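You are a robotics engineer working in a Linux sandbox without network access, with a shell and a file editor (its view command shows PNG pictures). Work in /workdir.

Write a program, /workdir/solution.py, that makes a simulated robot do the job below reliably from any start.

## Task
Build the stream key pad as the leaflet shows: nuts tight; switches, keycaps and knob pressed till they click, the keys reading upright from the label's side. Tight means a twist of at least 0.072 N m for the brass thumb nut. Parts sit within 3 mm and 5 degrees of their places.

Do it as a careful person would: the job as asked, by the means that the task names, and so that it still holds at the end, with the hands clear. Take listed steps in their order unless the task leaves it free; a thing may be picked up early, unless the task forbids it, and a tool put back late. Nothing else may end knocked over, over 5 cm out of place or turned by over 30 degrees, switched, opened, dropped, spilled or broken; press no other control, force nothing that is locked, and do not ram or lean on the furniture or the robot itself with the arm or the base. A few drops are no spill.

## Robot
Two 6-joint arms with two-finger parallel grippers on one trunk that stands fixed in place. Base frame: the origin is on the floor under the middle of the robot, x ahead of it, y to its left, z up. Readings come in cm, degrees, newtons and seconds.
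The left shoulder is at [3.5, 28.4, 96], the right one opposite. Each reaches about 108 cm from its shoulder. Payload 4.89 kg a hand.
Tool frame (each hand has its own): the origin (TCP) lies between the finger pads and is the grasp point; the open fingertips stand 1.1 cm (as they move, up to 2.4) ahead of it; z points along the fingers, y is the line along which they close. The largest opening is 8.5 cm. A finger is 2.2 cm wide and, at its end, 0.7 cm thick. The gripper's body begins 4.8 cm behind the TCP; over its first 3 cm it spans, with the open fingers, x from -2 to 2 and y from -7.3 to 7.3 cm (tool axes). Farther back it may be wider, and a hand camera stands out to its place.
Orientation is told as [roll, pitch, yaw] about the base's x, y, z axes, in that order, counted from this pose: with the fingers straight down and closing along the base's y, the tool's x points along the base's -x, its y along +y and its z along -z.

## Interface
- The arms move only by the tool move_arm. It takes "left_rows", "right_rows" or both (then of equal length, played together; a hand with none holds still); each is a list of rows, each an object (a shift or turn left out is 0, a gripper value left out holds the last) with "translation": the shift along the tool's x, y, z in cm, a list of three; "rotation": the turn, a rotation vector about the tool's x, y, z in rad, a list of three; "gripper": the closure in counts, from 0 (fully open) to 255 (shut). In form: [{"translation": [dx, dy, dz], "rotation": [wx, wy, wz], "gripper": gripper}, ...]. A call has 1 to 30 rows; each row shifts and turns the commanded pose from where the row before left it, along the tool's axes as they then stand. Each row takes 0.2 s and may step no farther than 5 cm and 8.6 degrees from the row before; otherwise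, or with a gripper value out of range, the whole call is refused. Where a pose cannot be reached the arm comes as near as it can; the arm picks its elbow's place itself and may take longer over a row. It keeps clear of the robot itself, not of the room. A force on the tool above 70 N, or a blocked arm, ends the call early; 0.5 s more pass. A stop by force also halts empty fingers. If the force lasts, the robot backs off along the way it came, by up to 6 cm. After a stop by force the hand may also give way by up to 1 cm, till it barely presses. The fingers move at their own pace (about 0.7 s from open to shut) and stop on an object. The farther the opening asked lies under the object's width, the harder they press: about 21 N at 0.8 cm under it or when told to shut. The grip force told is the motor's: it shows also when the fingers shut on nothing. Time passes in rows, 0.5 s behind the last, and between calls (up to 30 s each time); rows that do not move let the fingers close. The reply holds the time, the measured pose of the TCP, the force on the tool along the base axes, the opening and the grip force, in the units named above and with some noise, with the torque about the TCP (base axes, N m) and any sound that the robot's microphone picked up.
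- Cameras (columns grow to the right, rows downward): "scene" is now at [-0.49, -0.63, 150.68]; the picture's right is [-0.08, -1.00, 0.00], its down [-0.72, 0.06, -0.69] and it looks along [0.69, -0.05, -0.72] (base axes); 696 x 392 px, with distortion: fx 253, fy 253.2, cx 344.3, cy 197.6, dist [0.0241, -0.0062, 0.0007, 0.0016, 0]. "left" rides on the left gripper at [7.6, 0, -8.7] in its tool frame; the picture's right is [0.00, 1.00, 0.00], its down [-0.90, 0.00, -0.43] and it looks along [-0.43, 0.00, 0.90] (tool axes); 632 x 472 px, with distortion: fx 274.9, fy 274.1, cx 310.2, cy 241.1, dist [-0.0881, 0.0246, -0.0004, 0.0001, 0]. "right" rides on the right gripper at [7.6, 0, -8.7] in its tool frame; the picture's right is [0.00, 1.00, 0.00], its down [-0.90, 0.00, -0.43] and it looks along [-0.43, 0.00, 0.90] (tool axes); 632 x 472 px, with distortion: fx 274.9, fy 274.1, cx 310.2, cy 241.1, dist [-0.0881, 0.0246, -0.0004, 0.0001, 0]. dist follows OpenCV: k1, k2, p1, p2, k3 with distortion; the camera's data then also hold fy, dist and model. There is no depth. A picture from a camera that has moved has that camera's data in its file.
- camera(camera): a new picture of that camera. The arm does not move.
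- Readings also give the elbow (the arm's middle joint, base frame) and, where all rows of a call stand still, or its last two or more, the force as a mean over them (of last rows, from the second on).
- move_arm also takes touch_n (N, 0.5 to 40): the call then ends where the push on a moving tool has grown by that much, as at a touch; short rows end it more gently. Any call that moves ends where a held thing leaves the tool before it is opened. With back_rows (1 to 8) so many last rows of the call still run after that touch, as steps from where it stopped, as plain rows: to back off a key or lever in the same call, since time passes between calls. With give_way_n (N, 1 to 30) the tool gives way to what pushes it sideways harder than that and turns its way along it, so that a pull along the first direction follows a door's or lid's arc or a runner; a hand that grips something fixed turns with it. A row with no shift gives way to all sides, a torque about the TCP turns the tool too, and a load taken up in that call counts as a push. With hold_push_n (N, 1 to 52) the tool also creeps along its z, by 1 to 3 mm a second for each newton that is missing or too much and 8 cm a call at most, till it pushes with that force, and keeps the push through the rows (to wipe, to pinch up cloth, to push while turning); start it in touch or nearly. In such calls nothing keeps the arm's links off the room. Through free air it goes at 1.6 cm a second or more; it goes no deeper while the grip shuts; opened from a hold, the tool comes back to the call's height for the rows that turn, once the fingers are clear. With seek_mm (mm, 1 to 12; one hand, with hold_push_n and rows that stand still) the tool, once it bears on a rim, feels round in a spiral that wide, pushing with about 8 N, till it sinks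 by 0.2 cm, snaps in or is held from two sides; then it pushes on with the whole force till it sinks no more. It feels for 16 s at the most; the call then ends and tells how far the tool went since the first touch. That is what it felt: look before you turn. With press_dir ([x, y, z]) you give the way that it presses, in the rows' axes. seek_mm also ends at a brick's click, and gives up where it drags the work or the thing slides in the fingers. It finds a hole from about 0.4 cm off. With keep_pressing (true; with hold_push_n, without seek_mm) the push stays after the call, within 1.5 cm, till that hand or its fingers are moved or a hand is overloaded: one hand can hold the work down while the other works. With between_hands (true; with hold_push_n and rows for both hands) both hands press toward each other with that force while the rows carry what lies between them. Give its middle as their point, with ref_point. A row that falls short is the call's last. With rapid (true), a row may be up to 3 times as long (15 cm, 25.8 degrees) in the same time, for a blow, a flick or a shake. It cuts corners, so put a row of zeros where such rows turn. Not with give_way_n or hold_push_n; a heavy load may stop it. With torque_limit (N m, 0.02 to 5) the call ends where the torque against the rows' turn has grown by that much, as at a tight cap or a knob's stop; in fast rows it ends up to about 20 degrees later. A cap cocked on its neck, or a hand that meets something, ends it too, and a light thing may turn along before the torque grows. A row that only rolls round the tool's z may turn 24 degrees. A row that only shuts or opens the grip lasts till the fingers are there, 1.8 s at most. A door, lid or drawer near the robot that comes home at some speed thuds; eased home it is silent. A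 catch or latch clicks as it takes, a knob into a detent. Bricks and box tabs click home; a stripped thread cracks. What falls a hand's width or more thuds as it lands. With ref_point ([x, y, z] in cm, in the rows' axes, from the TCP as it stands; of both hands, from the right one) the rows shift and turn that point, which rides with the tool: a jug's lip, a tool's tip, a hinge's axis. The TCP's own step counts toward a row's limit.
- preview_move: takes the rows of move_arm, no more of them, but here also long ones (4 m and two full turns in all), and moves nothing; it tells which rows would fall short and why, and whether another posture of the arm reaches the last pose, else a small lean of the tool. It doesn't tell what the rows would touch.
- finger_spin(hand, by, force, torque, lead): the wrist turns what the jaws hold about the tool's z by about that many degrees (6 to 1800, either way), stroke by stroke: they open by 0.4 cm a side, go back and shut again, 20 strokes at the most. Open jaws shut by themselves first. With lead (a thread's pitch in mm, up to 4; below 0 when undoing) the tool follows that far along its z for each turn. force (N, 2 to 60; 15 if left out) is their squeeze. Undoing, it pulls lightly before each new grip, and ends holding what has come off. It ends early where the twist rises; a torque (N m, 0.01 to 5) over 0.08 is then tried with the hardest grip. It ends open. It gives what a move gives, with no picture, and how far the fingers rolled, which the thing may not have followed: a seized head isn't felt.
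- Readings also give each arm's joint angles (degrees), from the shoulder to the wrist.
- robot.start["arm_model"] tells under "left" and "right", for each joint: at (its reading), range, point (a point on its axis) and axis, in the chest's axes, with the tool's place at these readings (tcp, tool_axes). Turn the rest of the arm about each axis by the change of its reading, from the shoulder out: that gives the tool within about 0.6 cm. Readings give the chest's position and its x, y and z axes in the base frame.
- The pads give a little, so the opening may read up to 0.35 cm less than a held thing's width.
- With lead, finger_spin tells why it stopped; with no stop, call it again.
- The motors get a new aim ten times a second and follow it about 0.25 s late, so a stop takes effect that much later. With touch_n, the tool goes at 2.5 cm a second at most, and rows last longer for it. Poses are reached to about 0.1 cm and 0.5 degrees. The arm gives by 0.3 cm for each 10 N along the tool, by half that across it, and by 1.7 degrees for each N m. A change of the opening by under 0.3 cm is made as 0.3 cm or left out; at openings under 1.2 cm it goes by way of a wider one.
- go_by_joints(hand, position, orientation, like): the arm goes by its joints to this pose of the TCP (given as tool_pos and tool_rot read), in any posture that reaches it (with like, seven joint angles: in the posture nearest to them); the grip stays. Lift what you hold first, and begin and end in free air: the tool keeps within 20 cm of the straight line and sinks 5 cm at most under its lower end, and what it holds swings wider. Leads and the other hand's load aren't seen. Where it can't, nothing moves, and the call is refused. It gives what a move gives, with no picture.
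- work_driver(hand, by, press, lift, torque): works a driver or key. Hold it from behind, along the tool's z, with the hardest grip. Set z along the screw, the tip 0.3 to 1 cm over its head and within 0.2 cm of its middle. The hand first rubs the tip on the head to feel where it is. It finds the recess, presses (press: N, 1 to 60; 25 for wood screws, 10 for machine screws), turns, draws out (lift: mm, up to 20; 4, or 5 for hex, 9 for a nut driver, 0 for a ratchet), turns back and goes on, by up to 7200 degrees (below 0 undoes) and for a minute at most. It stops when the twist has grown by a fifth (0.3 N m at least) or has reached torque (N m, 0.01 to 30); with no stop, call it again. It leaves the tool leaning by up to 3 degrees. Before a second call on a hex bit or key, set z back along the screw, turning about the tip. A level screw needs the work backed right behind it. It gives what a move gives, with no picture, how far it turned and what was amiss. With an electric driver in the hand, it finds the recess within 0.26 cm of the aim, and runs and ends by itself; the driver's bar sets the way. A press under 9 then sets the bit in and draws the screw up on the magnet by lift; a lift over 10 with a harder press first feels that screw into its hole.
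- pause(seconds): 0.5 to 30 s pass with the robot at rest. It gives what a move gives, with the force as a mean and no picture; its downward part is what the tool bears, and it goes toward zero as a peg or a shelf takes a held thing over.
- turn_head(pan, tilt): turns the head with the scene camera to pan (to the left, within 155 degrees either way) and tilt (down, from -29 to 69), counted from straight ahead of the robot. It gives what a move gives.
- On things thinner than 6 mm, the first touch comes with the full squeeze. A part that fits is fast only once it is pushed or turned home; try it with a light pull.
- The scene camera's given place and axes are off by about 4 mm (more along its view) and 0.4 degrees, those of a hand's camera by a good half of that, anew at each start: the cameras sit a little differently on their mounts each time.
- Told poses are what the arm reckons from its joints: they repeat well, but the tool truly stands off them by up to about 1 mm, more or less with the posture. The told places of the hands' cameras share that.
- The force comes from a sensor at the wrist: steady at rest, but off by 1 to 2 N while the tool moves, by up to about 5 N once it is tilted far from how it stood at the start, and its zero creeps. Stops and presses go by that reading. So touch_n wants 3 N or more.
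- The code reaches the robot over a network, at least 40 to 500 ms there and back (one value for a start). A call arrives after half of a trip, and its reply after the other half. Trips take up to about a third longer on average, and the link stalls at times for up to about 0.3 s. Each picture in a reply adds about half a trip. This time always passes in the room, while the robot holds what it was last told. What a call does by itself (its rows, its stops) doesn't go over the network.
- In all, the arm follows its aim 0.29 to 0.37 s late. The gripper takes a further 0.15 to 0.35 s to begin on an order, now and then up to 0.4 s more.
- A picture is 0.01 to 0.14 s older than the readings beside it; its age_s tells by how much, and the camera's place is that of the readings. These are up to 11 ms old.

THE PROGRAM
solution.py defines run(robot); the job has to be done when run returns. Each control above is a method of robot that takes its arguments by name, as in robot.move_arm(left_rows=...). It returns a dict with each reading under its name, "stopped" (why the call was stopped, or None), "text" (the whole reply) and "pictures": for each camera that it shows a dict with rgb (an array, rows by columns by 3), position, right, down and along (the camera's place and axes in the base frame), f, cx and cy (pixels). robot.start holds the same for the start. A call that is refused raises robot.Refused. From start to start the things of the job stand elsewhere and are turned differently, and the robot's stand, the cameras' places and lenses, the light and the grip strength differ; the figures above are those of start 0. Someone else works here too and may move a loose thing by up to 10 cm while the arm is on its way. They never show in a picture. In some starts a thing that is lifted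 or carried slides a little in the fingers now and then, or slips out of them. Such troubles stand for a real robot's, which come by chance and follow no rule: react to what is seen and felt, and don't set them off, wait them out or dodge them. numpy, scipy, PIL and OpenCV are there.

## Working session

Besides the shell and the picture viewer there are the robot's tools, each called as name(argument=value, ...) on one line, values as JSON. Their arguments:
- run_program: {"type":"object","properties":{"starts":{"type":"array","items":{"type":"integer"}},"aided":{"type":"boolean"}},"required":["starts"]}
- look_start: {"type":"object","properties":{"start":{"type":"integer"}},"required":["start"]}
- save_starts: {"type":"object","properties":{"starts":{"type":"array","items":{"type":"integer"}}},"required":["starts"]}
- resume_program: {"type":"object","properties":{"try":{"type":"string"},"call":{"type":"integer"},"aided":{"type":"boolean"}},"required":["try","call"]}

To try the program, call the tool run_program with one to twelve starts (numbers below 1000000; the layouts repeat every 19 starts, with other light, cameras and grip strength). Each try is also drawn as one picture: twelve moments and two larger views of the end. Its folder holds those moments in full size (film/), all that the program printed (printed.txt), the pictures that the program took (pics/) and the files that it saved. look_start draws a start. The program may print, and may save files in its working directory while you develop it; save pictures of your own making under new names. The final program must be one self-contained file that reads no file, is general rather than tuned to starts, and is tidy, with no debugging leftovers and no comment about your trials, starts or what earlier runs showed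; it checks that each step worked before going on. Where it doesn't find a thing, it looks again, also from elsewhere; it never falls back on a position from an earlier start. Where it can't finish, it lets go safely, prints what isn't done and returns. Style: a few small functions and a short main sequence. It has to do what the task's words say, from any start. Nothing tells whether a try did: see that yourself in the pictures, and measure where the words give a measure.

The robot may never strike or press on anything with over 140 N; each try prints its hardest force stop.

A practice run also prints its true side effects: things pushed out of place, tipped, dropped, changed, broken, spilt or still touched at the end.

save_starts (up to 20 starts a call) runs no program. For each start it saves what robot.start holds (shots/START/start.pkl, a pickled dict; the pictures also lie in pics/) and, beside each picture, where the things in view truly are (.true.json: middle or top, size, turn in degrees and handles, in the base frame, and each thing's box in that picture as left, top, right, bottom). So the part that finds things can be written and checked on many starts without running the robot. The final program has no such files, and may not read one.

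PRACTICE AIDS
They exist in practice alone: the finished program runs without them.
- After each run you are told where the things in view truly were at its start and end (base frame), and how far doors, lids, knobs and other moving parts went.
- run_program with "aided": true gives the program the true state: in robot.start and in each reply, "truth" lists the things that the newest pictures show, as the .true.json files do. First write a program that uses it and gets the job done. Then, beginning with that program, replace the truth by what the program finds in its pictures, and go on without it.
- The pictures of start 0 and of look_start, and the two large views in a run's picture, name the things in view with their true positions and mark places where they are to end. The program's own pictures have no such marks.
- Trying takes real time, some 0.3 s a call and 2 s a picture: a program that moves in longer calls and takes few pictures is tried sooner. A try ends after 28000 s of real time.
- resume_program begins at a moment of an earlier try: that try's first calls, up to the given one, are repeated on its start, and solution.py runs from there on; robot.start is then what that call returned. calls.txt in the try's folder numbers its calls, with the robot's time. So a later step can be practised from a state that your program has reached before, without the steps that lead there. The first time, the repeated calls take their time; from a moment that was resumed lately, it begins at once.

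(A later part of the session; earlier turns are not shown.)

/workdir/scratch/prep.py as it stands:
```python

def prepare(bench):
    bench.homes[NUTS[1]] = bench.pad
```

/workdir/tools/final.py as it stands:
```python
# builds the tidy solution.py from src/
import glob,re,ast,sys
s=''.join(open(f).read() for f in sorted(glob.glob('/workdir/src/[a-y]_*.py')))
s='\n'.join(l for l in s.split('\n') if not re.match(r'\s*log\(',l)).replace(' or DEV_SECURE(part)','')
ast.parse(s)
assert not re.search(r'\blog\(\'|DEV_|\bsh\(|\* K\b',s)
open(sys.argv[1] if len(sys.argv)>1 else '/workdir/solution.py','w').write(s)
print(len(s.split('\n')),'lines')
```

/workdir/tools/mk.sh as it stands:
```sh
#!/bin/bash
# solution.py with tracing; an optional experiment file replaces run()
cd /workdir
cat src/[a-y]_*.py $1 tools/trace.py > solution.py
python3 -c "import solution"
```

resume_program(try="024_start132", call=292, aided=true)

```text
start 132: the program ran to its end; ended at 1030 s after 105 calls; force stops 0; side effects: none; picture: runs/025_start132/film.png
truly, at the start (base frame, cm): stream pad base middle [87.4, -0.5, 74.1], turned 141.0 degrees; pink foam sheet middle [85.0, 20.7, 73.7], turned -90.0 degrees; green circuit board middle [77.0, 20.8, 74.4], turned -90.0 degrees; silver switch plate middle [69.0, 20.8, 73.7], turned -90.0 degrees; brass thumb nut middle [91.5, 22.0, 72.6], turned 30.0 degrees; brass thumb nut middle [93.4, -11.5, 72.6], turned -132.0 degrees; red pad switch middle [70.2, -19.9, 73.5], turned -96.0 degrees; red pad keycap middle [61.1, -25.2, 73.2], turned -50.0 degrees; blue pad switch middle [76.6, -22.1, 73.5], turned -118.0 degrees; blue pad keycap middle [60.7, 10.1, 73.2], turned 77.0 degrees; yellow pad switch middle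 [71.6, -29.1, 73.5], turned 3.0 degrees; yellow pad keycap middle [67.8, 7.0, 73.2], turned 179.0 degrees; black volume knob middle [84.8, -32.5, 72.8], turned 124.0 degrees; key pad kit board middle [75.3, 0.3, 72.7], turned -90.0 degrees
truly, at the end (base frame, cm): stream pad base middle [75.3, 0.3, 74.2], turned -89.0 degrees; pink foam sheet middle [75.3, 0.3, 74.3], turned -89.0 degrees; green circuit board middle [75.3, 0.4, 75.4], turned -89.0 degrees; silver switch plate middle [75.2, 0.4, 74.9], turned -89.0 degrees; brass thumb nut middle [75.2, 7.7, 75.7], turned 80.0 degrees; brass thumb nut middle [75.4, -7.1, 75.7], turned 30.0 degrees; red pad switch middle [70.2, -19.9, 73.5], turned -96.0 degrees; red pad keycap middle [61.1, -25.2, 73.2], turned -50.0 degrees; blue pad keycap middle [60.7, 10.1, 73.2], turned 77.0 degrees; yellow pad switch middle [71.6, -29.1, 73.5], turned 3.0 degrees; yellow pad keycap middle [67.8, 7.0, 73.2], turned 179.0 degrees; black volume knob middle [84.8, -32.5, 72.8], turned 124.0 degrees
done
```

```bash
cd /workdir; grep -n "STEP\|TROUBLE\|grasp \|sits\|place\|held\|finger_spin\|real" runs/025_start132/log.txt | cut -c1-210; sed -i 's/NUTS\[1\]/NUTS[0]/' scratch/prep.py;  python3 tools/resume0.py 024_start130 3 4 scratch/prep.py
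```

```text
1:STEP 4 nut call 0 clock 667.90
39:place [75.55, 8.78, 73.37] no
49:place [84.56, -9.26, 73.1] found
50:grasp nut right [84.18, -9.01, 74.11] y136.1 t180.0 cost 43.40 open 3.25 turn None [0.57, -0.99, -1.14, 76.37, 132.28, -20.46]
77:place [74.88, -14.36, 73.73] found
78:grasp nut right [75.19, -14.8, 73.83] y-38.2 t90.9 cost 16.51 open 3.25 turn None [-1.57, -0.0, 1.72, 91.18, 0.11, -155.07]
98:place [75.16, -14.64, 73.31] found
99:grasp nut right [75.09, -14.71, 72.8] y-169.8 t0.0 cost 0.12 open 3.25 turn 260 [0.0, 0.0, 2.65, -0.0, -0.0, -160.01]
113:held [-0.06, 0.0, -0.0, -0.0, -0.16, -0.0] 0.87 1.89
117:  #95 898.3 r finger_spin{'by': 1800,'lead': 0.7,'torque': 0.085} [75.42,-7.11,78.39] [-0.2,0.1,-139.5] F[-0.3,0.5,-0.5] Tz0.01 w2.92 0.0 fingers rolled: 1050.0 / strokes: 7
118:  #96 960.6 r finger_spin{'by': 1800,'lead': 0.7,'torque': 0.085} [75.44,-7.06,78.31] [0.3,0.4,-139.4] F[-0.1,0.3,-1.0] Tz0.0 w2.88 0.1 fingers rolled: 900.0 / strokes: 6
119:  #97 1007.0 r finger_spin{'by': 1800,'lead': 0.7,'torque': 0.085} [75.38,-7.08,78.39] [0.4,-0.4,52.0] F[0.1,0.2,-0.9] Tz0.01 w2.88 0.0 fingers rolled: 397.0 / strokes: 5 / stopped: the twist at the wrist r
120:  #98 1018.9 r finger_spin{'by': 90,'lead': 0.7,'torque': 0.11} [75.39,-7.06,78.4] [0.4,-0.5,52.2] F[0.2,0.0,-0.5] Tz0.0 w2.88 0.1 fingers rolled: 0.0 / strokes: 2 / stopped: the twist at the wrist rose to 
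127:sits nut [0.07, 0.09, -0.08, 0.0, 0.0, 0.0] 0.71 0.87 1
130:real 654
```

```bash
cd /workdir && python3 tools/final.py scratch/final_candidate.py && python3 -m py_compile scratch/final_candidate.py && tools/mk.sh && tail -3 solution.py | cut -c1-100 && grep -c "DROP" solution.py; cp -r src scratch/src_v7
```

```text
1656 lines
    finally:
        _LOG.append(f'real {_tm.time() - t:.0f}')
        open('log.txt', 'w').write('\n'.join(_LOG) + '\n'); _pk.dump(_SHOTS, open('shots.pkl', 'wb')
0
```

run_program(starts=[134,135,136,137,138,139,140,141,142,143,144,145])

```text
start 134: the program ran to its end; ended at 1431 s after 654 calls; force stops 0; side effects: none; picture: runs/026_start134/film.png
truly, at the start (base frame, cm): stream pad base middle [75.4, 6.9, 74.2], turned -3.0 degrees; pink foam sheet middle [89.5, 24.5, 73.7], turned -90.0 degrees; green circuit board middle [81.5, 24.5, 74.4], turned -90.0 degrees; silver switch plate middle [73.5, 24.5, 73.7], turned -90.0 degrees; brass thumb nut middle [103.8, -24.0, 72.6], turned 23.0 degrees; brass thumb nut middle [90.7, -24.1, 73.3], turned -134.0 degrees; red pad switch middle [79.1, -25.7, 73.5], turned 101.0 degrees; red pad keycap middle [74.0, -14.0, 73.2], turned 130.0 degrees; blue pad switch middle [66.3, -23.1, 73.5], turned -12.0 degrees; blue pad keycap middle [67.2, -0.4, 73.2], turned -88.0 degrees; yellow pad switch middle [67.6, -12.7, 73.5], turned 165.0 degrees; yellow pad keycap middle [65.9, 13.6, 73.2], turned -150.0 degrees; black volume knob middle [99.2, -2.8, 72.8], turned -168.0 degrees; key pad kit board middle [80.0, 4.0, 72.7], turned -90.0 degrees
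truly, at the end (base frame, cm): stream pad base middle [74.3, 3.9, 74.2], turned -61.0 degrees; pink foam sheet middle [74.3, 4.0, 74.3], turned -61.0 degrees; green circuit board middle [74.4, 3.9, 75.4], turned -61.0 degrees; silver switch plate middle [74.4, 3.9, 74.9], turned -61.0 degrees; brass thumb nut middle [77.9, -2.6, 75.7], turned 2.0 degrees; brass thumb nut middle [70.7, 10.4, 75.7], turned -170.0 degrees; red pad switch middle [72.2, 7.9, 75.4], turned 30.0 degrees; red pad keycap middle [72.2, 7.9, 76.3], turned -61.0 degrees; blue pad switch middle [73.4, 5.7, 75.4], turned 120.0 degrees; blue pad keycap middle [73.4, 5.7, 76.3], turned -61.0 degrees; yellow pad switch middle [74.6, 3.5, 75.4], turned 119.0 degrees; yellow pad keycap middle [74.6, 3.5, 76.3], turned -60.0 degrees; black volume knob middle [76.4, 0.3, 76.4], turned 97.0 degrees
the blue switch has slipped out of the fingers
the red keycap has slipped out of the fingers
The key pad is built.

start 135: the program ran to its end; ended at 1448 s after 578 calls; force stops 0; side effects: none; picture: runs/026_start135/film.png
truly, at the start (base frame, cm): stream pad base middle [78.1, 4.5, 74.2], turned -101.0 degrees; pink foam sheet middle [84.5, 29.5, 73.7], turned -90.0 degrees; green circuit board middle [76.5, 29.5, 74.4], turned -90.0 degrees; silver switch plate middle [68.5, 29.5, 73.7], turned -90.0 degrees; brass thumb nut middle [90.7, 8.2, 72.9], turned 2.0 degrees; brass thumb nut middle [85.4, -6.7, 73.3], turned -111.0 degrees; red pad switch middle [58.7, 0.3, 72.7], turned -90.0 degrees; red pad keycap middle [70.1, -8.8, 73.2], turned 115.0 degrees; blue pad switch middle [62.7, -6.7, 73.5], turned 137.0 degrees; blue pad keycap middle [66.1, 8.2, 73.2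], turned -177.0 degrees; yellow pad switch middle [66.7, -14.5, 73.5], turned -125.0 degrees; yellow pad keycap middle [68.6, 11.9, 73.2], turned 100.0 degrees; black volume knob middle [94.1, -4.7, 72.8], turned 48.0 degrees; key pad kit board middle [75.0, 9.0, 72.7], turned -90.0 degrees
truly, at the end (base frame, cm): stream pad base middle [73.3, 2.7, 74.2], turned -105.0 degrees; pink foam sheet middle [73.3, 2.7, 74.3], turned 75.0 degrees; green circuit board middle [73.4, 2.7, 75.4], turned -105.0 degrees; silver switch plate middle [73.4, 2.6, 74.9], turned -105.0 degrees; brass thumb nut middle [71.4, -4.4, 75.8], turned 49.0 degrees; brass thumb nut middle [75.3, 9.9, 75.7], turned -118.0 degrees; red pad switch middle [74.6, 7.1, 75.4], turned -105.0 degrees; red pad keycap middle [74.6, 7.1, 76.3], turned -105.0 degrees; blue pad switch middle [73.9, 4.7, 75.4], turned 165.0 degrees; blue pad keycap middle [73.9, 4.7, 76.3], turned -105.0 degrees; yellow pad switch middle [73.3, 2.2, 75.4], turned -106.0 degrees; yellow pad keycap middle [73.3, 2.2, 76.3], turned -105.0 degrees; black volume knob middle [72.3, -1.2, 76.4], turned 111.0 degrees
the blue switch is not where it was seen
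The key pad is built.

start 136: the program ran to its end; ended at 1394 s after 566 calls; force stops 0; side effects: none; picture: runs/026_start136/film.png
truly, at the start (base frame, cm): stream pad base middle [81.7, -10.1, 74.2], turned 178.0 degrees; pink foam sheet middle [89.5, 14.5, 73.7], turned -90.0 degrees; green circuit board middle [81.5, 14.5, 74.4], turned -90.0 degrees; silver switch plate middle [73.5, 14.5, 73.7], turned -90.0 degrees; brass thumb nut middle [96.3, -36.0, 72.6], turned 162.0 degrees; red pad switch middle [79.3, -17.0, 73.5], turned 146.0 degrees; red pad keycap middle [78.2, -28.2, 73.2], turned 100.0 degrees; blue pad switch middle [75.7, -37.5, 72.8], turned 128.0 degrees; blue pad keycap middle [66.6, 7.0, 73.2], turned 40.0 degrees; yellow pad switch middle [68.9, -4.8, 73.5], turned -49.0 degrees; yellow pad keycap middle [73.8, -30.4, 73.2], turned 111.0 degrees; black volume knob middle [86.5, -31.1, 73.5], turned -109.0 degrees; key pad kit board middle [80.0, -6.0, 72.7], turned -90.0 degrees; orange t-shirt middle [100.8, 41.8, 74.8], its own corners (two of the hem, then the upper outer ends) [[89.7, 46.5, 72.2], [101.2, 36.1, 72.1], [99.1, 38.0, 73.7], [97.0, 49.9, 72.1]], the middle of its top edge [107.6, 39.6, 72.6], 21% lying open
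truly, at the end (base frame, cm): stream pad base middle [75.6, -5.8, 74.2], turned -120.0 degrees; pink foam sheet middle [75.6, -5.7, 74.3], turned 60.0 degrees; green circuit board middle [75.7, -5.8, 75.4], turned -120.0 degrees; silver switch plate middle [75.7, -5.8, 74.9], turned -120.0 degrees; brass thumb nut middle [79.3, 0.6, 75.7], turned 174.0 degrees; brass thumb nut middle [71.9, -12.3, 75.7], turned 65.0 degrees; red pad switch middle [78.0, -1.8, 75.4], turned -120.0 degrees; red pad keycap middle [78.0, -1.8, 76.3], turned -120.0 degrees; blue pad switch middle [76.7, -4.0, 75.4], turned -120.0 degrees; blue pad keycap middle [76.7, -4.0, 76.3], turned -119.0 degrees; yellow pad switch middle [75.5, -6.1, 75.4], turned -30.0 degrees; yellow pad keycap middle [75.5, -6.1, 76.3], turned -119.0 degrees; black volume knob middle [73.7, -9.4, 76.4], turned -48.0 degrees
the fingers missed the nut
The key pad is built.

start 137: the program ran to its end; ended at 1348 s after 642 calls; force stops 0; side effects: none; picture: runs/026_start137/film.png
truly, at the start (base frame, cm): stream pad base middle [79.3, -14.6, 74.2], turned 0.0 degrees; pink foam sheet middle [89.5, 9.5, 73.7], turned -90.0 degrees; green circuit board middle [81.4, 18.3, 74.0], turned 76.0 degrees; silver switch plate middle [73.5, 9.5, 73.7], turned -90.0 degrees; brass thumb nut middle [100.6, -33.6, 72.6], turned -175.0 degrees; brass thumb nut middle [88.9, -42.5, 72.6], turned 69.0 degrees; red pad switch middle [72.6, -21.6, 73.5], turned -44.0 degrees; red pad keycap middle [63.5, -12.7, 72.5], turned -124.0 degrees; blue pad switch middle [67.6, -20.7, 73.5], turned 38.0 degrees; blue pad keycap middle [63.8, -18.1, 72.8], turned 123.0 degrees; yellow pad switch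 middle [78.8, -35.8, 73.5], turned 165.0 degrees; yellow pad keycap middle [84.4, -40.2, 73.2], turned -157.0 degrees; black volume knob middle [96.0, -17.0, 73.2], turned 11.0 degrees; key pad kit board middle [80.0, -11.0, 72.7], turned -90.0 degrees
truly, at the end (base frame, cm): stream pad base middle [75.8, -6.6, 74.2], turned 45.0 degrees; pink foam sheet middle [75.7, -6.6, 74.3], turned 46.0 degrees; green circuit board middle [75.7, -6.6, 75.4], turned 46.0 degrees; silver switch plate middle [75.8, -6.7, 74.9], turned 46.0 degrees; brass thumb nut middle [80.9, -1.3, 75.7], turned 176.0 degrees; brass thumb nut middle [70.6, -11.8, 75.7], turned 116.0 degrees; red pad switch middle [72.5, -9.9, 75.4], turned -45.0 degrees; red pad keycap middle [72.5, -9.9, 76.3], turned 45.0 degrees; blue pad switch middle [74.3, -8.2, 75.4], turned 45.0 degrees; blue pad keycap middle [74.3, -8.2, 76.3], turned 45.0 degrees; yellow pad switch middle [76.0, -6.4, 75.4], turned -134.0 degrees; yellow pad keycap middle [76.0, -6.4, 76.3], turned 45.0 degrees; black volume knob middle [78.6, -3.7, 76.4], turned 52.0 degrees
the circuit board has slipped out of the fingers
the yellow switch has slipped out of the fingers
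the red keycap has shifted in the fingers
The key pad is built.

start 138: the program ran to its end; ended at 1213 s after 502 calls; force stops 0; side effects: none; picture: runs/026_start138/film.png
truly, at the start (base frame, cm): stream pad base middle [80.4, 3.0, 74.2], turned -17.0 degrees; pink foam sheet middle [84.1, 19.9, 73.7], turned -91.0 degrees; green circuit board middle [76.1, 20.0, 74.4], turned -91.0 degrees; silver switch plate middle [68.1, 20.2, 73.7], turned -91.0 degrees; brass thumb nut middle [98.7, -28.4, 72.6], turned -7.0 degrees; brass thumb nut middle [82.5, -26.9, 73.3], turned -123.0 degrees; red pad switch middle [61.4, -1.7, 73.5], turned -36.0 degrees; red pad keycap middle [67.2, -10.9, 73.2], turned -79.0 degrees; blue pad switch middle [67.4, -5.3, 73.5], turned 48.0 degrees; blue pad keycap middle [60.8, -8.2, 73.2], turned -97.0 degrees; yellow pad switch middle [78.0, -32.4, 72.8], turned -118.0 degrees; yellow pad keycap middle [61.2, -15.0, 73.2], turned -179.0 degrees; black volume knob middle [95.0, -7.8, 72.8], turned 176.0 degrees; key pad kit board middle [74.3, -0.4, 72.7], turned -91.0 degrees
truly, at the end (base frame, cm): stream pad base middle [72.7, 2.5, 74.2], turned -15.0 degrees; pink foam sheet middle [72.7, 2.5, 74.3], turned -14.0 degrees; green circuit board middle [72.8, 2.5, 75.4], turned -14.0 degrees; silver switch plate middle [72.8, 2.5, 74.9], turned -14.0 degrees; brass thumb nut middle [79.8, 0.6, 75.7], turned -159.0 degrees; brass thumb nut middle [65.5, 4.3, 75.7], turned -135.0 degrees; red pad switch middle [68.3, 3.7, 75.4], turned -104.0 degrees; red pad keycap middle [68.3, 3.7, 76.3], turned -14.0 degrees; blue pad switch middle [70.8, 3.0, 75.4], turned -15.0 degrees; blue pad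 keycap middle [70.8, 3.0, 76.3], turned -14.0 degrees; yellow pad switch middle [73.2, 2.4, 75.4], turned -105.0 degrees; yellow pad keycap middle [73.2, 2.4, 76.3], turned -15.0 degrees; black volume knob middle [76.8, 1.5, 76.4], turned 138.0 degrees
The key pad is built.

start 139: the program ran to its end; ended at 1076 s after 442 calls; force stops 0; side effects: none; picture: runs/026_start139/film.png
truly, at the start (base frame, cm): stream pad base middle [73.5, 1.9, 74.2], turned 33.0 degrees; pink foam sheet middle [83.6, 20.3, 73.7], turned -89.0 degrees; green circuit board middle [75.6, 20.2, 74.4], turned -89.0 degrees; silver switch plate middle [67.6, 20.1, 73.7], turned -89.0 degrees; brass thumb nut middle [86.8, -29.8, 73.3], turned 135.0 degrees; brass thumb nut middle [82.9, -12.5, 73.3], turned -80.0 degrees; red pad switch middle [66.1, -10.8, 73.5], turned -63.0 degrees; red pad keycap middle [61.0, -22.3, 73.2], turned -114.0 degrees; blue pad switch middle [75.3, -32.1, 72.8], turned -24.0 degrees; blue pad keycap middle [62.2, -18.2, 73.2], turned -16.0 degrees; yellow pad switch middle [65.7, -23.5, 73.5], turned 39.0 degrees; yellow pad keycap middle [60.1, 10.0, 73.2], turned 148.0 degrees; black volume knob middle [88.6, -11.9, 73.5], turned -74.0 degrees; key pad kit board middle [74.5, -0.3, 72.7], turned -89.0 degrees
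truly, at the end (base frame, cm): stream pad base middle [73.5, 1.7, 74.2], turned 34.0 degrees; pink foam sheet middle [73.5, 1.7, 74.3], turned 34.0 degrees; green circuit board middle [73.6, 1.7, 75.4], turned 34.0 degrees; silver switch plate middle [73.6, 1.7, 74.9], turned 34.0 degrees; brass thumb nut middle [67.3, -2.4, 75.7], turned 85.0 degrees; brass thumb nut middle [79.6, 5.8, 75.7], turned -116.0 degrees; red pad switch middle [69.7, -0.9, 75.4], turned -57.0 degrees; red pad keycap middle [69.7, -0.9, 76.3], turned 33.0 degrees; blue pad switch middle [71.8, 0.5, 75.4], turned 33.0 degrees; blue pad keycap middle [71.8, 0.5, 76.3], turned 33.0 degrees; yellow pad switch middle [73.9, 1.9, 75.4], turned 34.0 degrees; yellow pad keycap middle [73.9, 1.9, 76.3], turned 34.0 degrees; black volume knob middle [77.0, 3.9, 76.4], turned -56.0 degrees
The key pad is built.

start 140: the program ran to its end; ended at 1880 s after 940 calls; force stops 0; side effects: none; picture: runs/026_start140/film.png
truly, at the start (base frame, cm): stream pad base middle [84.2, 6.4, 74.1], turned 19.0 degrees; pink foam sheet middle [84.5, 29.5, 73.7], turned -90.0 degrees; green circuit board middle [76.5, 29.5, 74.4], turned -90.0 degrees; silver switch plate middle [68.5, 29.5, 73.7], turned -90.0 degrees; brass thumb nut middle [92.8, 19.6, 72.6], turned 166.0 degrees; brass thumb nut middle [89.0, -9.0, 73.3], turned -56.0 degrees; red pad switch middle [75.1, -20.8, 73.5], turned -17.0 degrees; red pad keycap middle [66.9, -15.9, 73.2], turned -84.0 degrees; blue pad switch middle [63.4, 1.7, 73.5], turned 149.0 degrees; blue pad keycap middle [62.9, 20.5, 73.2], turned -2.0 degrees; yellow pad switch middle [67.4, 11.3, 73.5], turned 77.0 degrees; yellow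 pad keycap middle [60.4, 10.7, 73.2], turned -118.0 degrees; black volume knob middle [96.2, -18.0, 72.8], turned 139.0 degrees; folded purple t-shirt middle [97.0, -38.2, 75.1], turned -89.0 degrees; folded purple t-shirt middle [96.4, -37.6, 73.0], turned -91.0 degrees; key pad kit board middle [75.0, 9.0, 72.7], turned -90.0 degrees
truly, at the end (base frame, cm): stream pad base middle [72.0, -2.9, 74.2], turned 16.0 degrees; pink foam sheet middle [72.0, -2.9, 74.3], turned -164.0 degrees; green circuit board middle [72.0, -2.9, 75.4], turned 16.0 degrees; silver switch plate middle [72.0, -2.9, 74.9], turned 16.0 degrees; brass thumb nut middle [79.1, -0.9, 75.7], turned -60.0 degrees; brass thumb nut middle [64.9, -4.9, 75.7], turned -117.0 degrees; red pad switch middle [67.6, -4.2, 75.4], turned 16.0 degrees; red pad keycap middle [67.6, -4.2, 76.3], turned 16.0 degrees; blue pad switch middle [70.0, -3.5, 75.4], turned -165.0 degrees; blue pad keycap middle [70.0, -3.5, 76.3], turned 14.0 degrees; yellow pad switch middle [72.4, -2.8, 75.4], turned 104.0 degrees; yellow pad keycap middle [72.4, -2.8, 76.3], turned 15.0 degrees; black volume knob middle [76.0, -1.8, 76.4], turned -164.0 degrees
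the foam has slipped out of the fingers
the circuit board has slipped out of the fingers
the nut is not between the fingers
the nut cannot be taken the right way
the nut is not where it was seen
The key pad is built.

start 141: the program ran to its end; ended at 1113 s after 446 calls; force stops 0; side effects: none; picture: runs/026_start141/film.png
truly, at the start (base frame, cm): stream pad base middle [72.4, 7.6, 74.2], turned -155.0 degrees; pink foam sheet middle [86.2, 23.4, 73.7], turned -91.0 degrees; green circuit board middle [78.2, 23.5, 74.4], turned -91.0 degrees; silver switch plate middle [70.2, 23.6, 73.7], turned -91.0 degrees; brass thumb nut middle [81.9, -23.5, 73.3], turned -178.0 degrees; brass thumb nut middle [86.3, -12.2, 73.3], turned 116.0 degrees; red pad switch middle [72.9, -17.3, 73.5], turned 112.0 degrees; red pad keycap middle [78.8, -11.6, 73.2], turned 57.0 degrees; blue pad switch middle [68.7, -31.2, 72.8], turned 65.0 degrees; blue pad keycap middle [76.7, -27.5, 72.9], turned 88.0 degrees; yellow pad switch middle [61.7, -7.2, 73.5], turned 59.0 degrees; yellow pad keycap middle [66.9, -7.1, 73.2], turned 141.0 degrees; black volume knob middle [91.0, -19.0, 73.5], turned 158.0 degrees; key pad kit board middle [76.4, 3.0, 72.7], turned -91.0 degrees; folded purple t-shirt middle [97.0, -48.2, 75.1], turned -89.0 degrees
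truly, at the end (base frame, cm): stream pad base middle [72.3, 7.7, 74.2], turned -154.0 degrees; pink foam sheet middle [72.3, 7.8, 74.3], turned 26.0 degrees; green circuit board middle [72.3, 7.8, 75.4], turned -154.0 degrees; silver switch plate middle [72.4, 7.7, 74.9], turned -154.0 degrees; brass thumb nut middle [65.7, 4.5, 75.7], turned 150.0 degrees; brass thumb nut middle [79.0, 10.9, 75.7], turned 89.0 degrees; red pad switch middle [76.5, 9.7, 75.4], turned 116.0 degrees; red pad keycap middle [76.5, 9.7, 76.3], turned -154.0 degrees; blue pad switch middle [74.3, 8.6, 75.4], turned 116.0 degrees; blue pad keycap middle [74.3, 8.6, 76.3], turned -154.0 degrees; yellow pad switch middle [72.0, 7.5, 75.4], turned 26.0 degrees; yellow pad keycap middle [72.0, 7.5, 76.3], turned -154.0 degrees; black volume knob middle [68.7, 6.0, 76.4], turned 170.0 degrees
The key pad is built.

start 142: the program ran to its end; ended at 1214 s after 448 calls; force stops 0; side effects: none; picture: runs/026_start142/film.png
truly, at the start (base frame, cm): stream pad base middle [75.4, -2.1, 74.2], turned 90.0 degrees; pink foam sheet middle [82.7, 20.9, 73.7], turned -89.0 degrees; green circuit board middle [74.7, 20.8, 74.4], turned -89.0 degrees; silver switch plate middle [66.7, 20.7, 73.7], turned -89.0 degrees; brass thumb nut middle [94.0, -17.9, 72.6], turned -34.0 degrees; brass thumb nut middle [90.8, -27.3, 72.6], turned -131.0 degrees; red pad switch middle [64.3, 5.9, 73.5], turned -100.0 degrees; red pad keycap middle [73.1, -20.0, 73.2], turned 176.0 degrees; blue pad switch middle [63.2, -7.6, 73.5], turned 27.0 degrees; blue pad keycap middle [59.3, -15.0, 73.2], turned -117.0 degrees; yellow pad switch middle [68.0, -23.1, 73.5], turned 54.0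 degrees; yellow pad keycap middle [67.8, -5.1, 73.2], turned -3.0 degrees; black volume knob middle [87.6, -2.6, 73.5], turned 35.0 degrees; key pad kit board middle [73.5, 0.2, 72.7], turned -89.0 degrees; folded purple t-shirt middle [97.0, -48.2, 75.1], turned -89.0 degrees; folded purple t-shirt middle [96.4, -47.6, 73.0], turned -91.0 degrees
truly, at the end (base frame, cm): stream pad base middle [75.4, -2.2, 74.2], turned 89.0 degrees; pink foam sheet middle [75.4, -2.3, 74.3], turned -91.0 degrees; green circuit board middle [75.4, -2.3, 75.4], turned 89.0 degrees; silver switch plate middle [75.4, -2.3, 74.9], turned 89.0 degrees; brass thumb nut middle [75.5, 5.2, 75.7], turned -28.0 degrees; brass thumb nut middle [75.3, -9.6, 75.7], turned -163.0 degrees; red pad switch middle [75.3, -6.9, 75.4], turned 179.0 degrees; red pad keycap middle [75.3, -6.9, 76.3], turned 89.0 degrees; blue pad switch middle [75.4, -4.4, 75.4], turned 89.0 degrees; blue pad keycap middle [75.4, -4.4, 76.3], turned 89.0 degrees; yellow pad switch middle [75.4, -1.9, 75.4], turned 179.0 degrees; yellow pad keycap middle [75.4, -1.9, 76.3], turned 89.0 degrees; black volume knob middle [75.5, 1.8, 76.4], turned 102.0 degrees
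The key pad is built.

start 143: the program ran to its end; ended at 1391 s after 534 calls; force stops 0; side effects: none; picture: runs/026_start143/film.png
truly, at the start (base frame, cm): stream pad base middle [92.0, 10.0, 74.1], turned 178.0 degrees; pink foam sheet middle [89.5, 29.5, 73.7], turned -90.0 degrees; green circuit board middle [81.5, 29.5, 74.4], turned -90.0 degrees; silver switch plate middle [73.5, 29.5, 73.7], turned -90.0 degrees; brass thumb nut middle [95.7, 17.8, 72.9], turned 25.0 degrees; brass thumb nut middle [85.4, -16.1, 73.3], turned 48.0 degrees; red pad switch middle [69.0, -5.6, 73.5], turned -149.0 degrees; red pad keycap middle [72.6, 6.0, 73.2], turned 122.0 degrees; blue pad switch middle [65.2, 2.4, 73.5], turned 124.0 degrees; blue pad keycap middle [74.0, 1.0, 73.2], turned -133.0 degrees; yellow pad switch middle [68.0, -17.3, 73.5], turned 116.0 degrees; yellow pad keycap middle [63.7, 21.0, 72.5], turned 21.0 degrees; black volume knob middle [104.1, -18.6, 72.8], turned -92.0 degrees; key pad kit board middle [80.0, 9.0, 72.7], turned -90.0 degrees
truly, at the end (base frame, cm): stream pad base middle [75.5, -7.6, 74.2], turned -135.0 degrees; pink foam sheet middle [75.4, -7.7, 74.3], turned -136.0 degrees; green circuit board middle [75.5, -7.7, 75.4], turned -136.0 degrees; silver switch plate middle [75.5, -7.7, 74.9], turned -135.0 degrees; brass thumb nut middle [70.2, -12.8, 75.7], turned -40.0 degrees; brass thumb nut middle [80.8, -2.4, 75.7], turned 11.0 degrees; red pad keycap middle [78.8, -4.5, 76.3], turned -135.0 degrees; blue pad keycap middle [77.0, -6.2, 76.3], turned -136.0 degrees; yellow pad keycap middle [75.2, -8.0, 76.3], turned -136.0 degrees; black volume knob middle [72.6, -10.6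, 76.4], turned -56.0 degrees
The key pad is built.

start 144: the program ran to its end; ended at 1961 s after 1029 calls; force stops 0; side effects: none; picture: runs/026_start144/film.png
truly, at the start (base frame, cm): stream pad base middle [88.2, -14.1, 74.2], turned 136.0 degrees; pink foam sheet middle [93.3, 10.9, 73.7], turned -91.0 degrees; green circuit board middle [87.5, 9.8, 74.4], turned 94.0 degrees; silver switch plate middle [77.3, 11.2, 73.7], turned -91.0 degrees; brass thumb nut middle [101.4, -9.7, 72.6], turned -112.0 degrees; red pad switch middle [83.2, -40.9, 72.7], turned 85.0 degrees; red pad keycap middle [86.2, -27.9, 73.2], turned 16.0 degrees; blue pad switch middle [76.6, -23.8, 73.5], turned -10.0 degrees; blue pad keycap middle [74.1, -32.8, 73.2], turned 22.0 degrees; yellow pad switch middle [82.0, -27.1, 73.5], turned -19.0 degrees; yellow pad keycap middle [82.4, -31.0, 73.2], turned 19.0 degrees; black volume knob middle [95.6, -33.8, 73.5], turned -54.0 degrees
truly, at the end (base frame, cm): stream pad base middle [77.2, -8.8, 74.2], turned -121.0 degrees; pink foam sheet middle [77.3, -8.8, 74.3], turned 59.0 degrees; green circuit board middle [77.2, -8.8, 75.4], turned -122.0 degrees; silver switch plate middle [77.2, -8.8, 74.9], turned -121.0 degrees; brass thumb nut middle [73.4, -15.2, 75.7], turned 152.0 degrees; brass thumb nut middle [81.1, -2.5, 75.7], turned 78.0 degrees; red pad switch middle [79.6, -4.9, 75.4], turned 149.0 degrees; red pad keycap middle [79.6, -4.9, 76.3], turned -122.0 degrees; blue pad switch middle [78.3, -7.0, 75.4], turned 58.0 degrees; blue pad keycap middle [78.6, -6.4, 76.4], turned -126.0 degrees; yellow pad switch middle [77.0, -9.2, 75.4], turned 59.0 degrees; black volume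 knob middle [95.6, -33.8, 73.5], turned -55.0 degrees
the yellow switch has shifted in the fingers
the yellow switch has shifted in the fingers
the blue keycap does not sit right
the fingers missed the blue keycap
the blue keycap is not where it was seen
the blue keycap is not where it was seen
the blue keycap is not where it was seen
the blue keycap is not where it was seen
the blue keycap is not where it was seen
the blue keycap is not where it was seen
the blue keycap is not where it was seen
the blue keycap is not where it was seen
the blue keycap is not where it was seen
the blue keycap is not where it was seen
giving up on the blue keycap
Not done: mount the blue keycap, mount the yellow keycap, mount the knob.

start 145: the program ran to its end; ended at 1621 s after 770 calls; force stops 0; side effects: none; picture: runs/026_start145/film.png
truly, at the start (base frame, cm): stream pad base middle [79.7, -5.6, 74.2], turned 71.0 degrees; pink foam sheet middle [88.4, 13.6, 73.7], turned -88.0 degrees; green circuit board middle [80.5, 13.3, 74.4], turned -88.0 degrees; silver switch plate middle [72.5, 13.0, 73.7], turned -88.0 degrees; brass thumb nut middle [92.6, -12.2, 73.3], turned -53.0 degrees; red pad switch middle [72.0, -18.7, 73.5], turned -23.0 degrees; red pad keycap middle [69.6, -13.2, 73.2], turned -73.0 degrees; blue pad switch middle [68.2, -24.4, 73.5], turned -78.0 degrees; blue pad keycap middle [69.0, -1.1, 73.2], turned 139.0 degrees; yellow pad switch middle [69.1, -34.4, 73.5], turned -106.0 degrees; yellow pad keycap middle [63.7, -6.4, 72.8], turned 164.0 degrees; black volume knob middle [95.3, -23.9, 73.5], turned -178.0 degrees; key pad kit board middle [79.7, -7.2, 72.7], turned -88.0 degrees
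truly, at the end (base frame, cm): stream pad base middle [79.8, -5.6, 74.2], turned 70.0 degrees; pink foam sheet middle [79.7, -5.6, 74.3], turned -109.0 degrees; green circuit board middle [79.9, -5.6, 75.4], turned 70.0 degrees; silver switch plate middle [79.9, -5.5, 74.9], turned 70.0 degrees; brass thumb nut middle [82.3, 1.4, 75.7], turned 52.0 degrees; brass thumb nut middle [77.3, -12.6, 75.7], turned -78.0 degrees; red pad switch middle [78.3, -9.9, 75.4], turned -20.0 degrees; red pad keycap middle [78.3, -9.9, 76.3], turned 69.0 degrees; blue pad switch middle [79.2, -7.5, 75.4], turned -20.0 degrees; blue pad keycap middle [79.2, -7.5, 76.3], turned 70.0 degrees; yellow pad switch middle [80.0, -5.2, 75.4], turned -20.0 degrees; yellow pad keycap middle [80.0, -5.2, 76.3], turned 71.0 degrees; black volume knob middle [81.2, -1.7, 76.4], turned -98.0 degrees
the plate has slipped out of the fingers
the right arm fell short
the red switch is not where it was seen
the red switch has slipped out of the fingers
The key pad is built.
```

```bash
cd /workdir && n=$(grep -n "STEP 10" runs/026_start144/log.txt | cut -d: -f1); sed -n "$n,$((n+190))p" runs/026_start144/log.txt | grep -v " shot \|w8.[45]" | cut -c1-215
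```

```text
STEP 10 blue keycap call 525 clock 1213.00
  #526 1217.7 r  [74.03,-32.91,80.44] [-0.1,-0.1,66.3] F[-0.5,0.5,-0.1] Tz0.0 w3.56 0.1 
  #528 1220.9 r  [74.04,-32.9,80.45] [-0.2,0.0,-3.9] F[-0.6,0.6,-0.4] Tz0.0 w3.56 0.0 
  #530 1224.0 r  [74.09,-32.89,80.33] [-0.2,-0.1,-73.8] F[-0.8,0.2,-0.2] Tz0.0 w3.56 0.1 
  small blue keycap [74.06, -32.91, 72.58] y20.8 t0.0 0.97
place [73.97, -33.03, 73.1] found
grasp blue keycap right [74.06, -32.91, 72.58] y20.8 t0.0 cost 1.37 open 3.12 turn 0 [-0.0, 0.0, 2.55, -0.0, -0.0, -0.0]
  #532 1229.3 r  [74.16,-32.8,80.19] [-0.1,-0.1,20.8] F[-0.9,-0.5,-0.3] Tz-0.01 w3.16 0.1 
  #533 1230.7 r  [74.22,-32.8,77.03] [-0.1,-0.1,20.7] F[-0.9,0.2,0.0] Tz0.0 w3.16 0.1 
  #534 1232.6 r {'touch_n': 4} [74.18,-32.79,75.06] [-0.1,-0.1,20.7] F[-0.4,0.0,-0.4] Tz0.0 w3.16 0.0 
  #535 1234.2 r  [74.24,-32.8,75.11] [-0.1,-0.1,20.7] F[-0.3,0.8,1.5] Tz-0.02 w1.76 31.6 
  #536 1235.2 r  [74.23,-32.8,75.11] [-0.1,-0.1,20.7] F[-0.3,0.7,1.7] Tz-0.01 w1.76 32.0 
  #537 1236.7 r  [74.18,-32.81,80.17] [0.0,0.2,20.7] F[-0.6,0.6,-0.5] Tz0.0 w1.76 31.2 
  #538 1241.5 r  [82.35,-9.85,80.12] [-0.3,0.1,-122.2] F[-0.5,-0.2,-0.7] Tz-0.01 w1.76 31.7 
  #540 1243.3 r  [73.89,-4.59,80.19] [-0.3,-0.3,-122.2] F[-0.3,0.5,-0.2] Tz0.02 w1.76 31.4 
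track [-0.2, 0.05, 0.03, 0.0, 0.0, -0.09] 0.72 z 72.73
  #542 1246.9 r  [78.32,-7.13,80.17] [0.1,-0.1,-122.2] F[-0.5,0.8,-0.7] Tz0.01 w1.76 31.1 
held [0.12, 0.0, -0.0, 0.0, -1.38, -0.0] 0.98 1.76
legend [0.8399999737739563, 0.20999999344348907, 0.6200000047683716, 0.20000000298023224]
  #544 1248.3 r  [78.42,-6.94,80.48] [0.1,-0.2,-122.2] F[-0.5,0.1,-0.4] Tz0.0 w1.76 31.8 
  #545 1251.0 r {'touch_n': 3} [78.48,-6.91,78.59] [0.1,-0.2,-122.2] F[-0.5,0.3,0.8] Tz0.02 w1.76 31.3 stopped in row 11 (right hand): touch
down [0.08, -0.0, -0.22, -0.1, -0.2, 0.05]
  #546 1252.8 r {'hold_push_n': 6} [78.52,-6.89,78.57] [0.1,-0.1,-122.2] F[-1.0,0.0,5.3] Tz0.02 w1.76 31.5 
pushed 0.20
  #547 1254.6 r {'hold_push_n': 15} [78.56,-6.89,78.54] [0.3,0.1,-122.2] F[-1.6,0.5,15.9] Tz0.02 w1.76 31.3 
  #548 1255.5 r  [78.57,-6.89,78.54] [0.3,0.1,-122.2] F[-1.4,0.4,15.6] Tz0.01 w1.76 31.7 
clicked False 0.17
  #549 1257.3 r  [78.58,-6.89,78.5] [0.3,0.1,-122.2] F[-0.6,0.2,-0.1] Tz0.01 w3.08 0.1 
  #550 1258.7 r  [78.47,-6.87,80.18] [-0.1,-0.1,-122.2] F[-0.9,0.3,-0.8] Tz0.01 w3.08 0.1 
  #551 1259.8 r  [78.56,-6.9,80.99] [0.4,0.2,-122.2] F[-0.6,0.9,0.0] Tz0.0 w3.08 0.0 
  #552 1265.6 r  [82.65,-9.8,80.31] [-0.4,0.2,57.8] F[-1.3,0.5,-0.7] Tz0.0 w3.08 0.0 
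  #554 1267.4 r  [74.12,-4.45,80.33] [-0.1,-0.3,57.8] F[-0.4,-0.3,-0.1] Tz0.0 w3.08 0.1 
track [0.09, -0.06, 0.09, -0.0, -0.0, 0.24] 0.70 z 72.79
sits blue keycap [-0.01, -0.17, 0.22, 0.0, 0.0, -1.74] 0.54 0.31 1
  #556 1271.8 r  [82.63,-9.67,80.27] [0.2,0.1,22.9] F[-0.5,0.8,0.2] Tz-0.01 w3.08 0.0 
  #558 1273.6 r  [74.12,-4.38,80.24] [0.1,0.1,23.0] F[-0.4,0.4,-0.8] Tz0.01 w3.08 0.1 
track [-0.01, -0.03, 0.05, -0.0, -0.0, -0.07] 0.70 z 72.75
sits blue keycap [-0.0, 0.0, 0.0, -0.0, -0.0, 0.0] 0.00 0.15 1
TROUBLE Failed('the blue keycap does not sit right')
  #582 1305.9 r  [82.52,-9.73,80.13] [-0.2,0.1,57.7] F[-1.2,0.2,-0.6] Tz0.0 w3.0 0.1 
  #584 1307.7 r  [74.02,-4.41,80.18] [0.0,0.1,58.1] F[-0.5,0.2,-0.2] Tz0.0 w3.0 0.1 
track [0.06, 0.05, -0.01, -0.0, -0.0, 0.08] 0.69 z 72.69
sits blue keycap [-0.04, -0.19, 0.25, 0.0, 0.0, -1.66] 0.51 0.28 1
  #586 1311.9 r  [82.52,-9.72,80.21] [-0.1,-0.1,22.9] F[-1.2,0.1,-0.1] Tz0.0 w3.0 0.0 
  #588 1313.6 r  [73.96,-4.4,80.17] [0.0,0.1,23.0] F[-0.9,0.1,-0.9] Tz-0.01 w3.0 0.1 
track [-0.06, -0.02, 0.0, -0.0, -0.0, -0.06] 0.67 z 72.70
sits blue keycap [0.0, 0.0, 0.0, -0.0, 0.0, -0.0] 0.00 0.15 1
  #596 1327.0 r  [78.85,-5.86,83.08] [0.0,0.0,-53.0] F[-0.7,0.5,-0.2] Tz0.01 w3.56 0.0 
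  #598 1330.2 r  [78.85,-5.86,83.09] [0.1,0.0,16.8] F[-1.1,0.4,0.0] Tz-0.02 w3.56 0.1 
  #600 1333.3 r  [78.84,-5.86,83.09] [0.2,0.0,87.0] F[-0.9,-0.3,-0.2] Tz0.0 w3.56 0.1 
  small blue keycap [79.22, -6.48, 76.96] y-113.8 t115.3 0.54
  small nut [78.69, -5.93, 75.85] y0.0 t0.0 0.00
  small knob [78.69, -5.93, 75.85] y0.0 t0.0 0.00
  small red switch [78.69, -5.93, 75.85] y0.0 t0.0 0.00
  small blue switch [78.41, -6.74, 76.01] y145.7 t22.6 0.53
  small yellow switch [78.69, -5.93, 75.85] y0.0 t0.0 0.00
  small red keycap [78.69, -5.93, 75.85] y0.0 t0.0 0.00
  small yellow keycap [78.69, -5.93, 75.85] y0.0 t0.0 0.00
place [78.69, -5.93, 75.85] found
grasp blue keycap right [79.22, -6.48, 76.96] y-113.8 t115.3 cost 33.07 open 3.12 turn None [-0.4, 2.53, -0.02, -82.08, 75.24, 72.73]
  #602 1341.8 r  [77.45,-5.55,83.06] [0.3,-15.1,-23.8] F[-1.1,0.0,-1.6] Tz-0.01 w3.16 0.0 
  #603 1343.0 r  [77.91,-5.81,81.09] [-0.3,-15.1,-23.6] F[-0.7,0.5,-1.3] Tz-0.01 w3.16 0.0 
  #604 1344.9 r {'touch_n': 4} [78.4,-6.0,79.21] [0.2,-15.0,-23.7] F[-1.6,0.1,-1.4] Tz0.01 w3.16 0.0 
  #605 1346.3 r  [78.3,-6.21,79.31] [-0.2,-14.9,-23.6] F[-6.8,-5.0,1.3] Tz0.03 w0.88 3.6 
  #606 1347.3 r  [78.3,-6.21,79.31] [-0.2,-14.9,-23.6] F[-6.6,-4.9,1.0] Tz0.03 w0.88 3.7 
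TROUBLE Failed('the fingers missed the blue keycap')
  #629 1377.6 r  [82.54,-9.67,80.18] [0.1,0.0,58.0] F[-1.3,0.0,0.1] Tz-0.01 w3.0 0.1 
  #631 1379.4 r  [74.02,-4.42,80.26] [0.0,0.1,58.0] F[-0.7,0.4,-0.2] Tz0.01 w3.0 0.2 
track [0.04, 0.01, -0.0, -0.0, -0.0, 0.03] 0.67 z 72.70
sits blue keycap [-0.14, -0.11, 0.18, 0.0, 0.0, 6.91] 0.57 0.30 1
  #633 1383.8 r  [82.53,-9.71,80.17] [0.0,0.1,22.8] F[-0.9,0.3,0.0] Tz0.01 w3.0 0.0 
  #635 1385.6 r  [74.06,-4.41,80.17] [0.0,0.0,22.9] F[-1.1,0.7,-0.3] Tz0.0 w3.0 0.0 
track [-0.03, -0.02, 0.04, -0.0, -0.0, -0.06] 0.69 z 72.74
sits blue keycap [-0.0, 0.0, 0.0, -0.0, -0.0, 0.0] 0.00 0.18 1
  #643 1399.2 r  [78.63,-5.74,83.06] [0.0,0.0,-53.0] F[-1.0,0.0,-0.3] Tz-0.01 w3.6 0.0 
  #645 1402.3 r  [78.63,-5.74,83.07] [0.1,-0.1,17.1] F[-1.1,0.3,-0.5] Tz-0.02 w3.6 0.1 
  #647 1405.4 r  [78.62,-5.74,83.06] [0.2,-0.1,87.1] F[-0.4,0.1,-0.4] Tz-0.02 w3.6 0.0 
  small blue keycap [78.21, -6.87, 78.25] y-121.9 t124.3 0.33
place [78.51, -5.84, 75.89] no
TROUBLE Failed('the blue keycap is not where it was seen')
  #671 1438.6 r  [82.45,-9.71,80.06] [0.0,0.1,57.9] F[-1.1,0.4,-0.3] Tz-0.02 w3.04 0.0 
  #673 1440.4 r  [74.04,-4.4,80.23] [0.0,0.1,57.8] F[-0.7,0.0,-1.1] Tz-0.02 w3.04 0.1 
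track [0.0, 0.01, 0.09, -0.0, -0.0, 0.06] 0.71 z 72.79
sits blue keycap [-0.08, -0.1, 0.2, 0.0, 0.0, 4.04] 0.57 0.27 1
  #675 1444.9 r  [82.54,-9.7,80.14] [0.2,0.3,23.1] F[-1.6,0.5,-0.8] Tz-0.01 w3.04 0.1 
  #677 1446.6 r  [73.96,-4.41,80.18] [0.0,0.0,23.1] F[-0.8,0.3,-0.2] Tz-0.01 w3.04 0.0 
```

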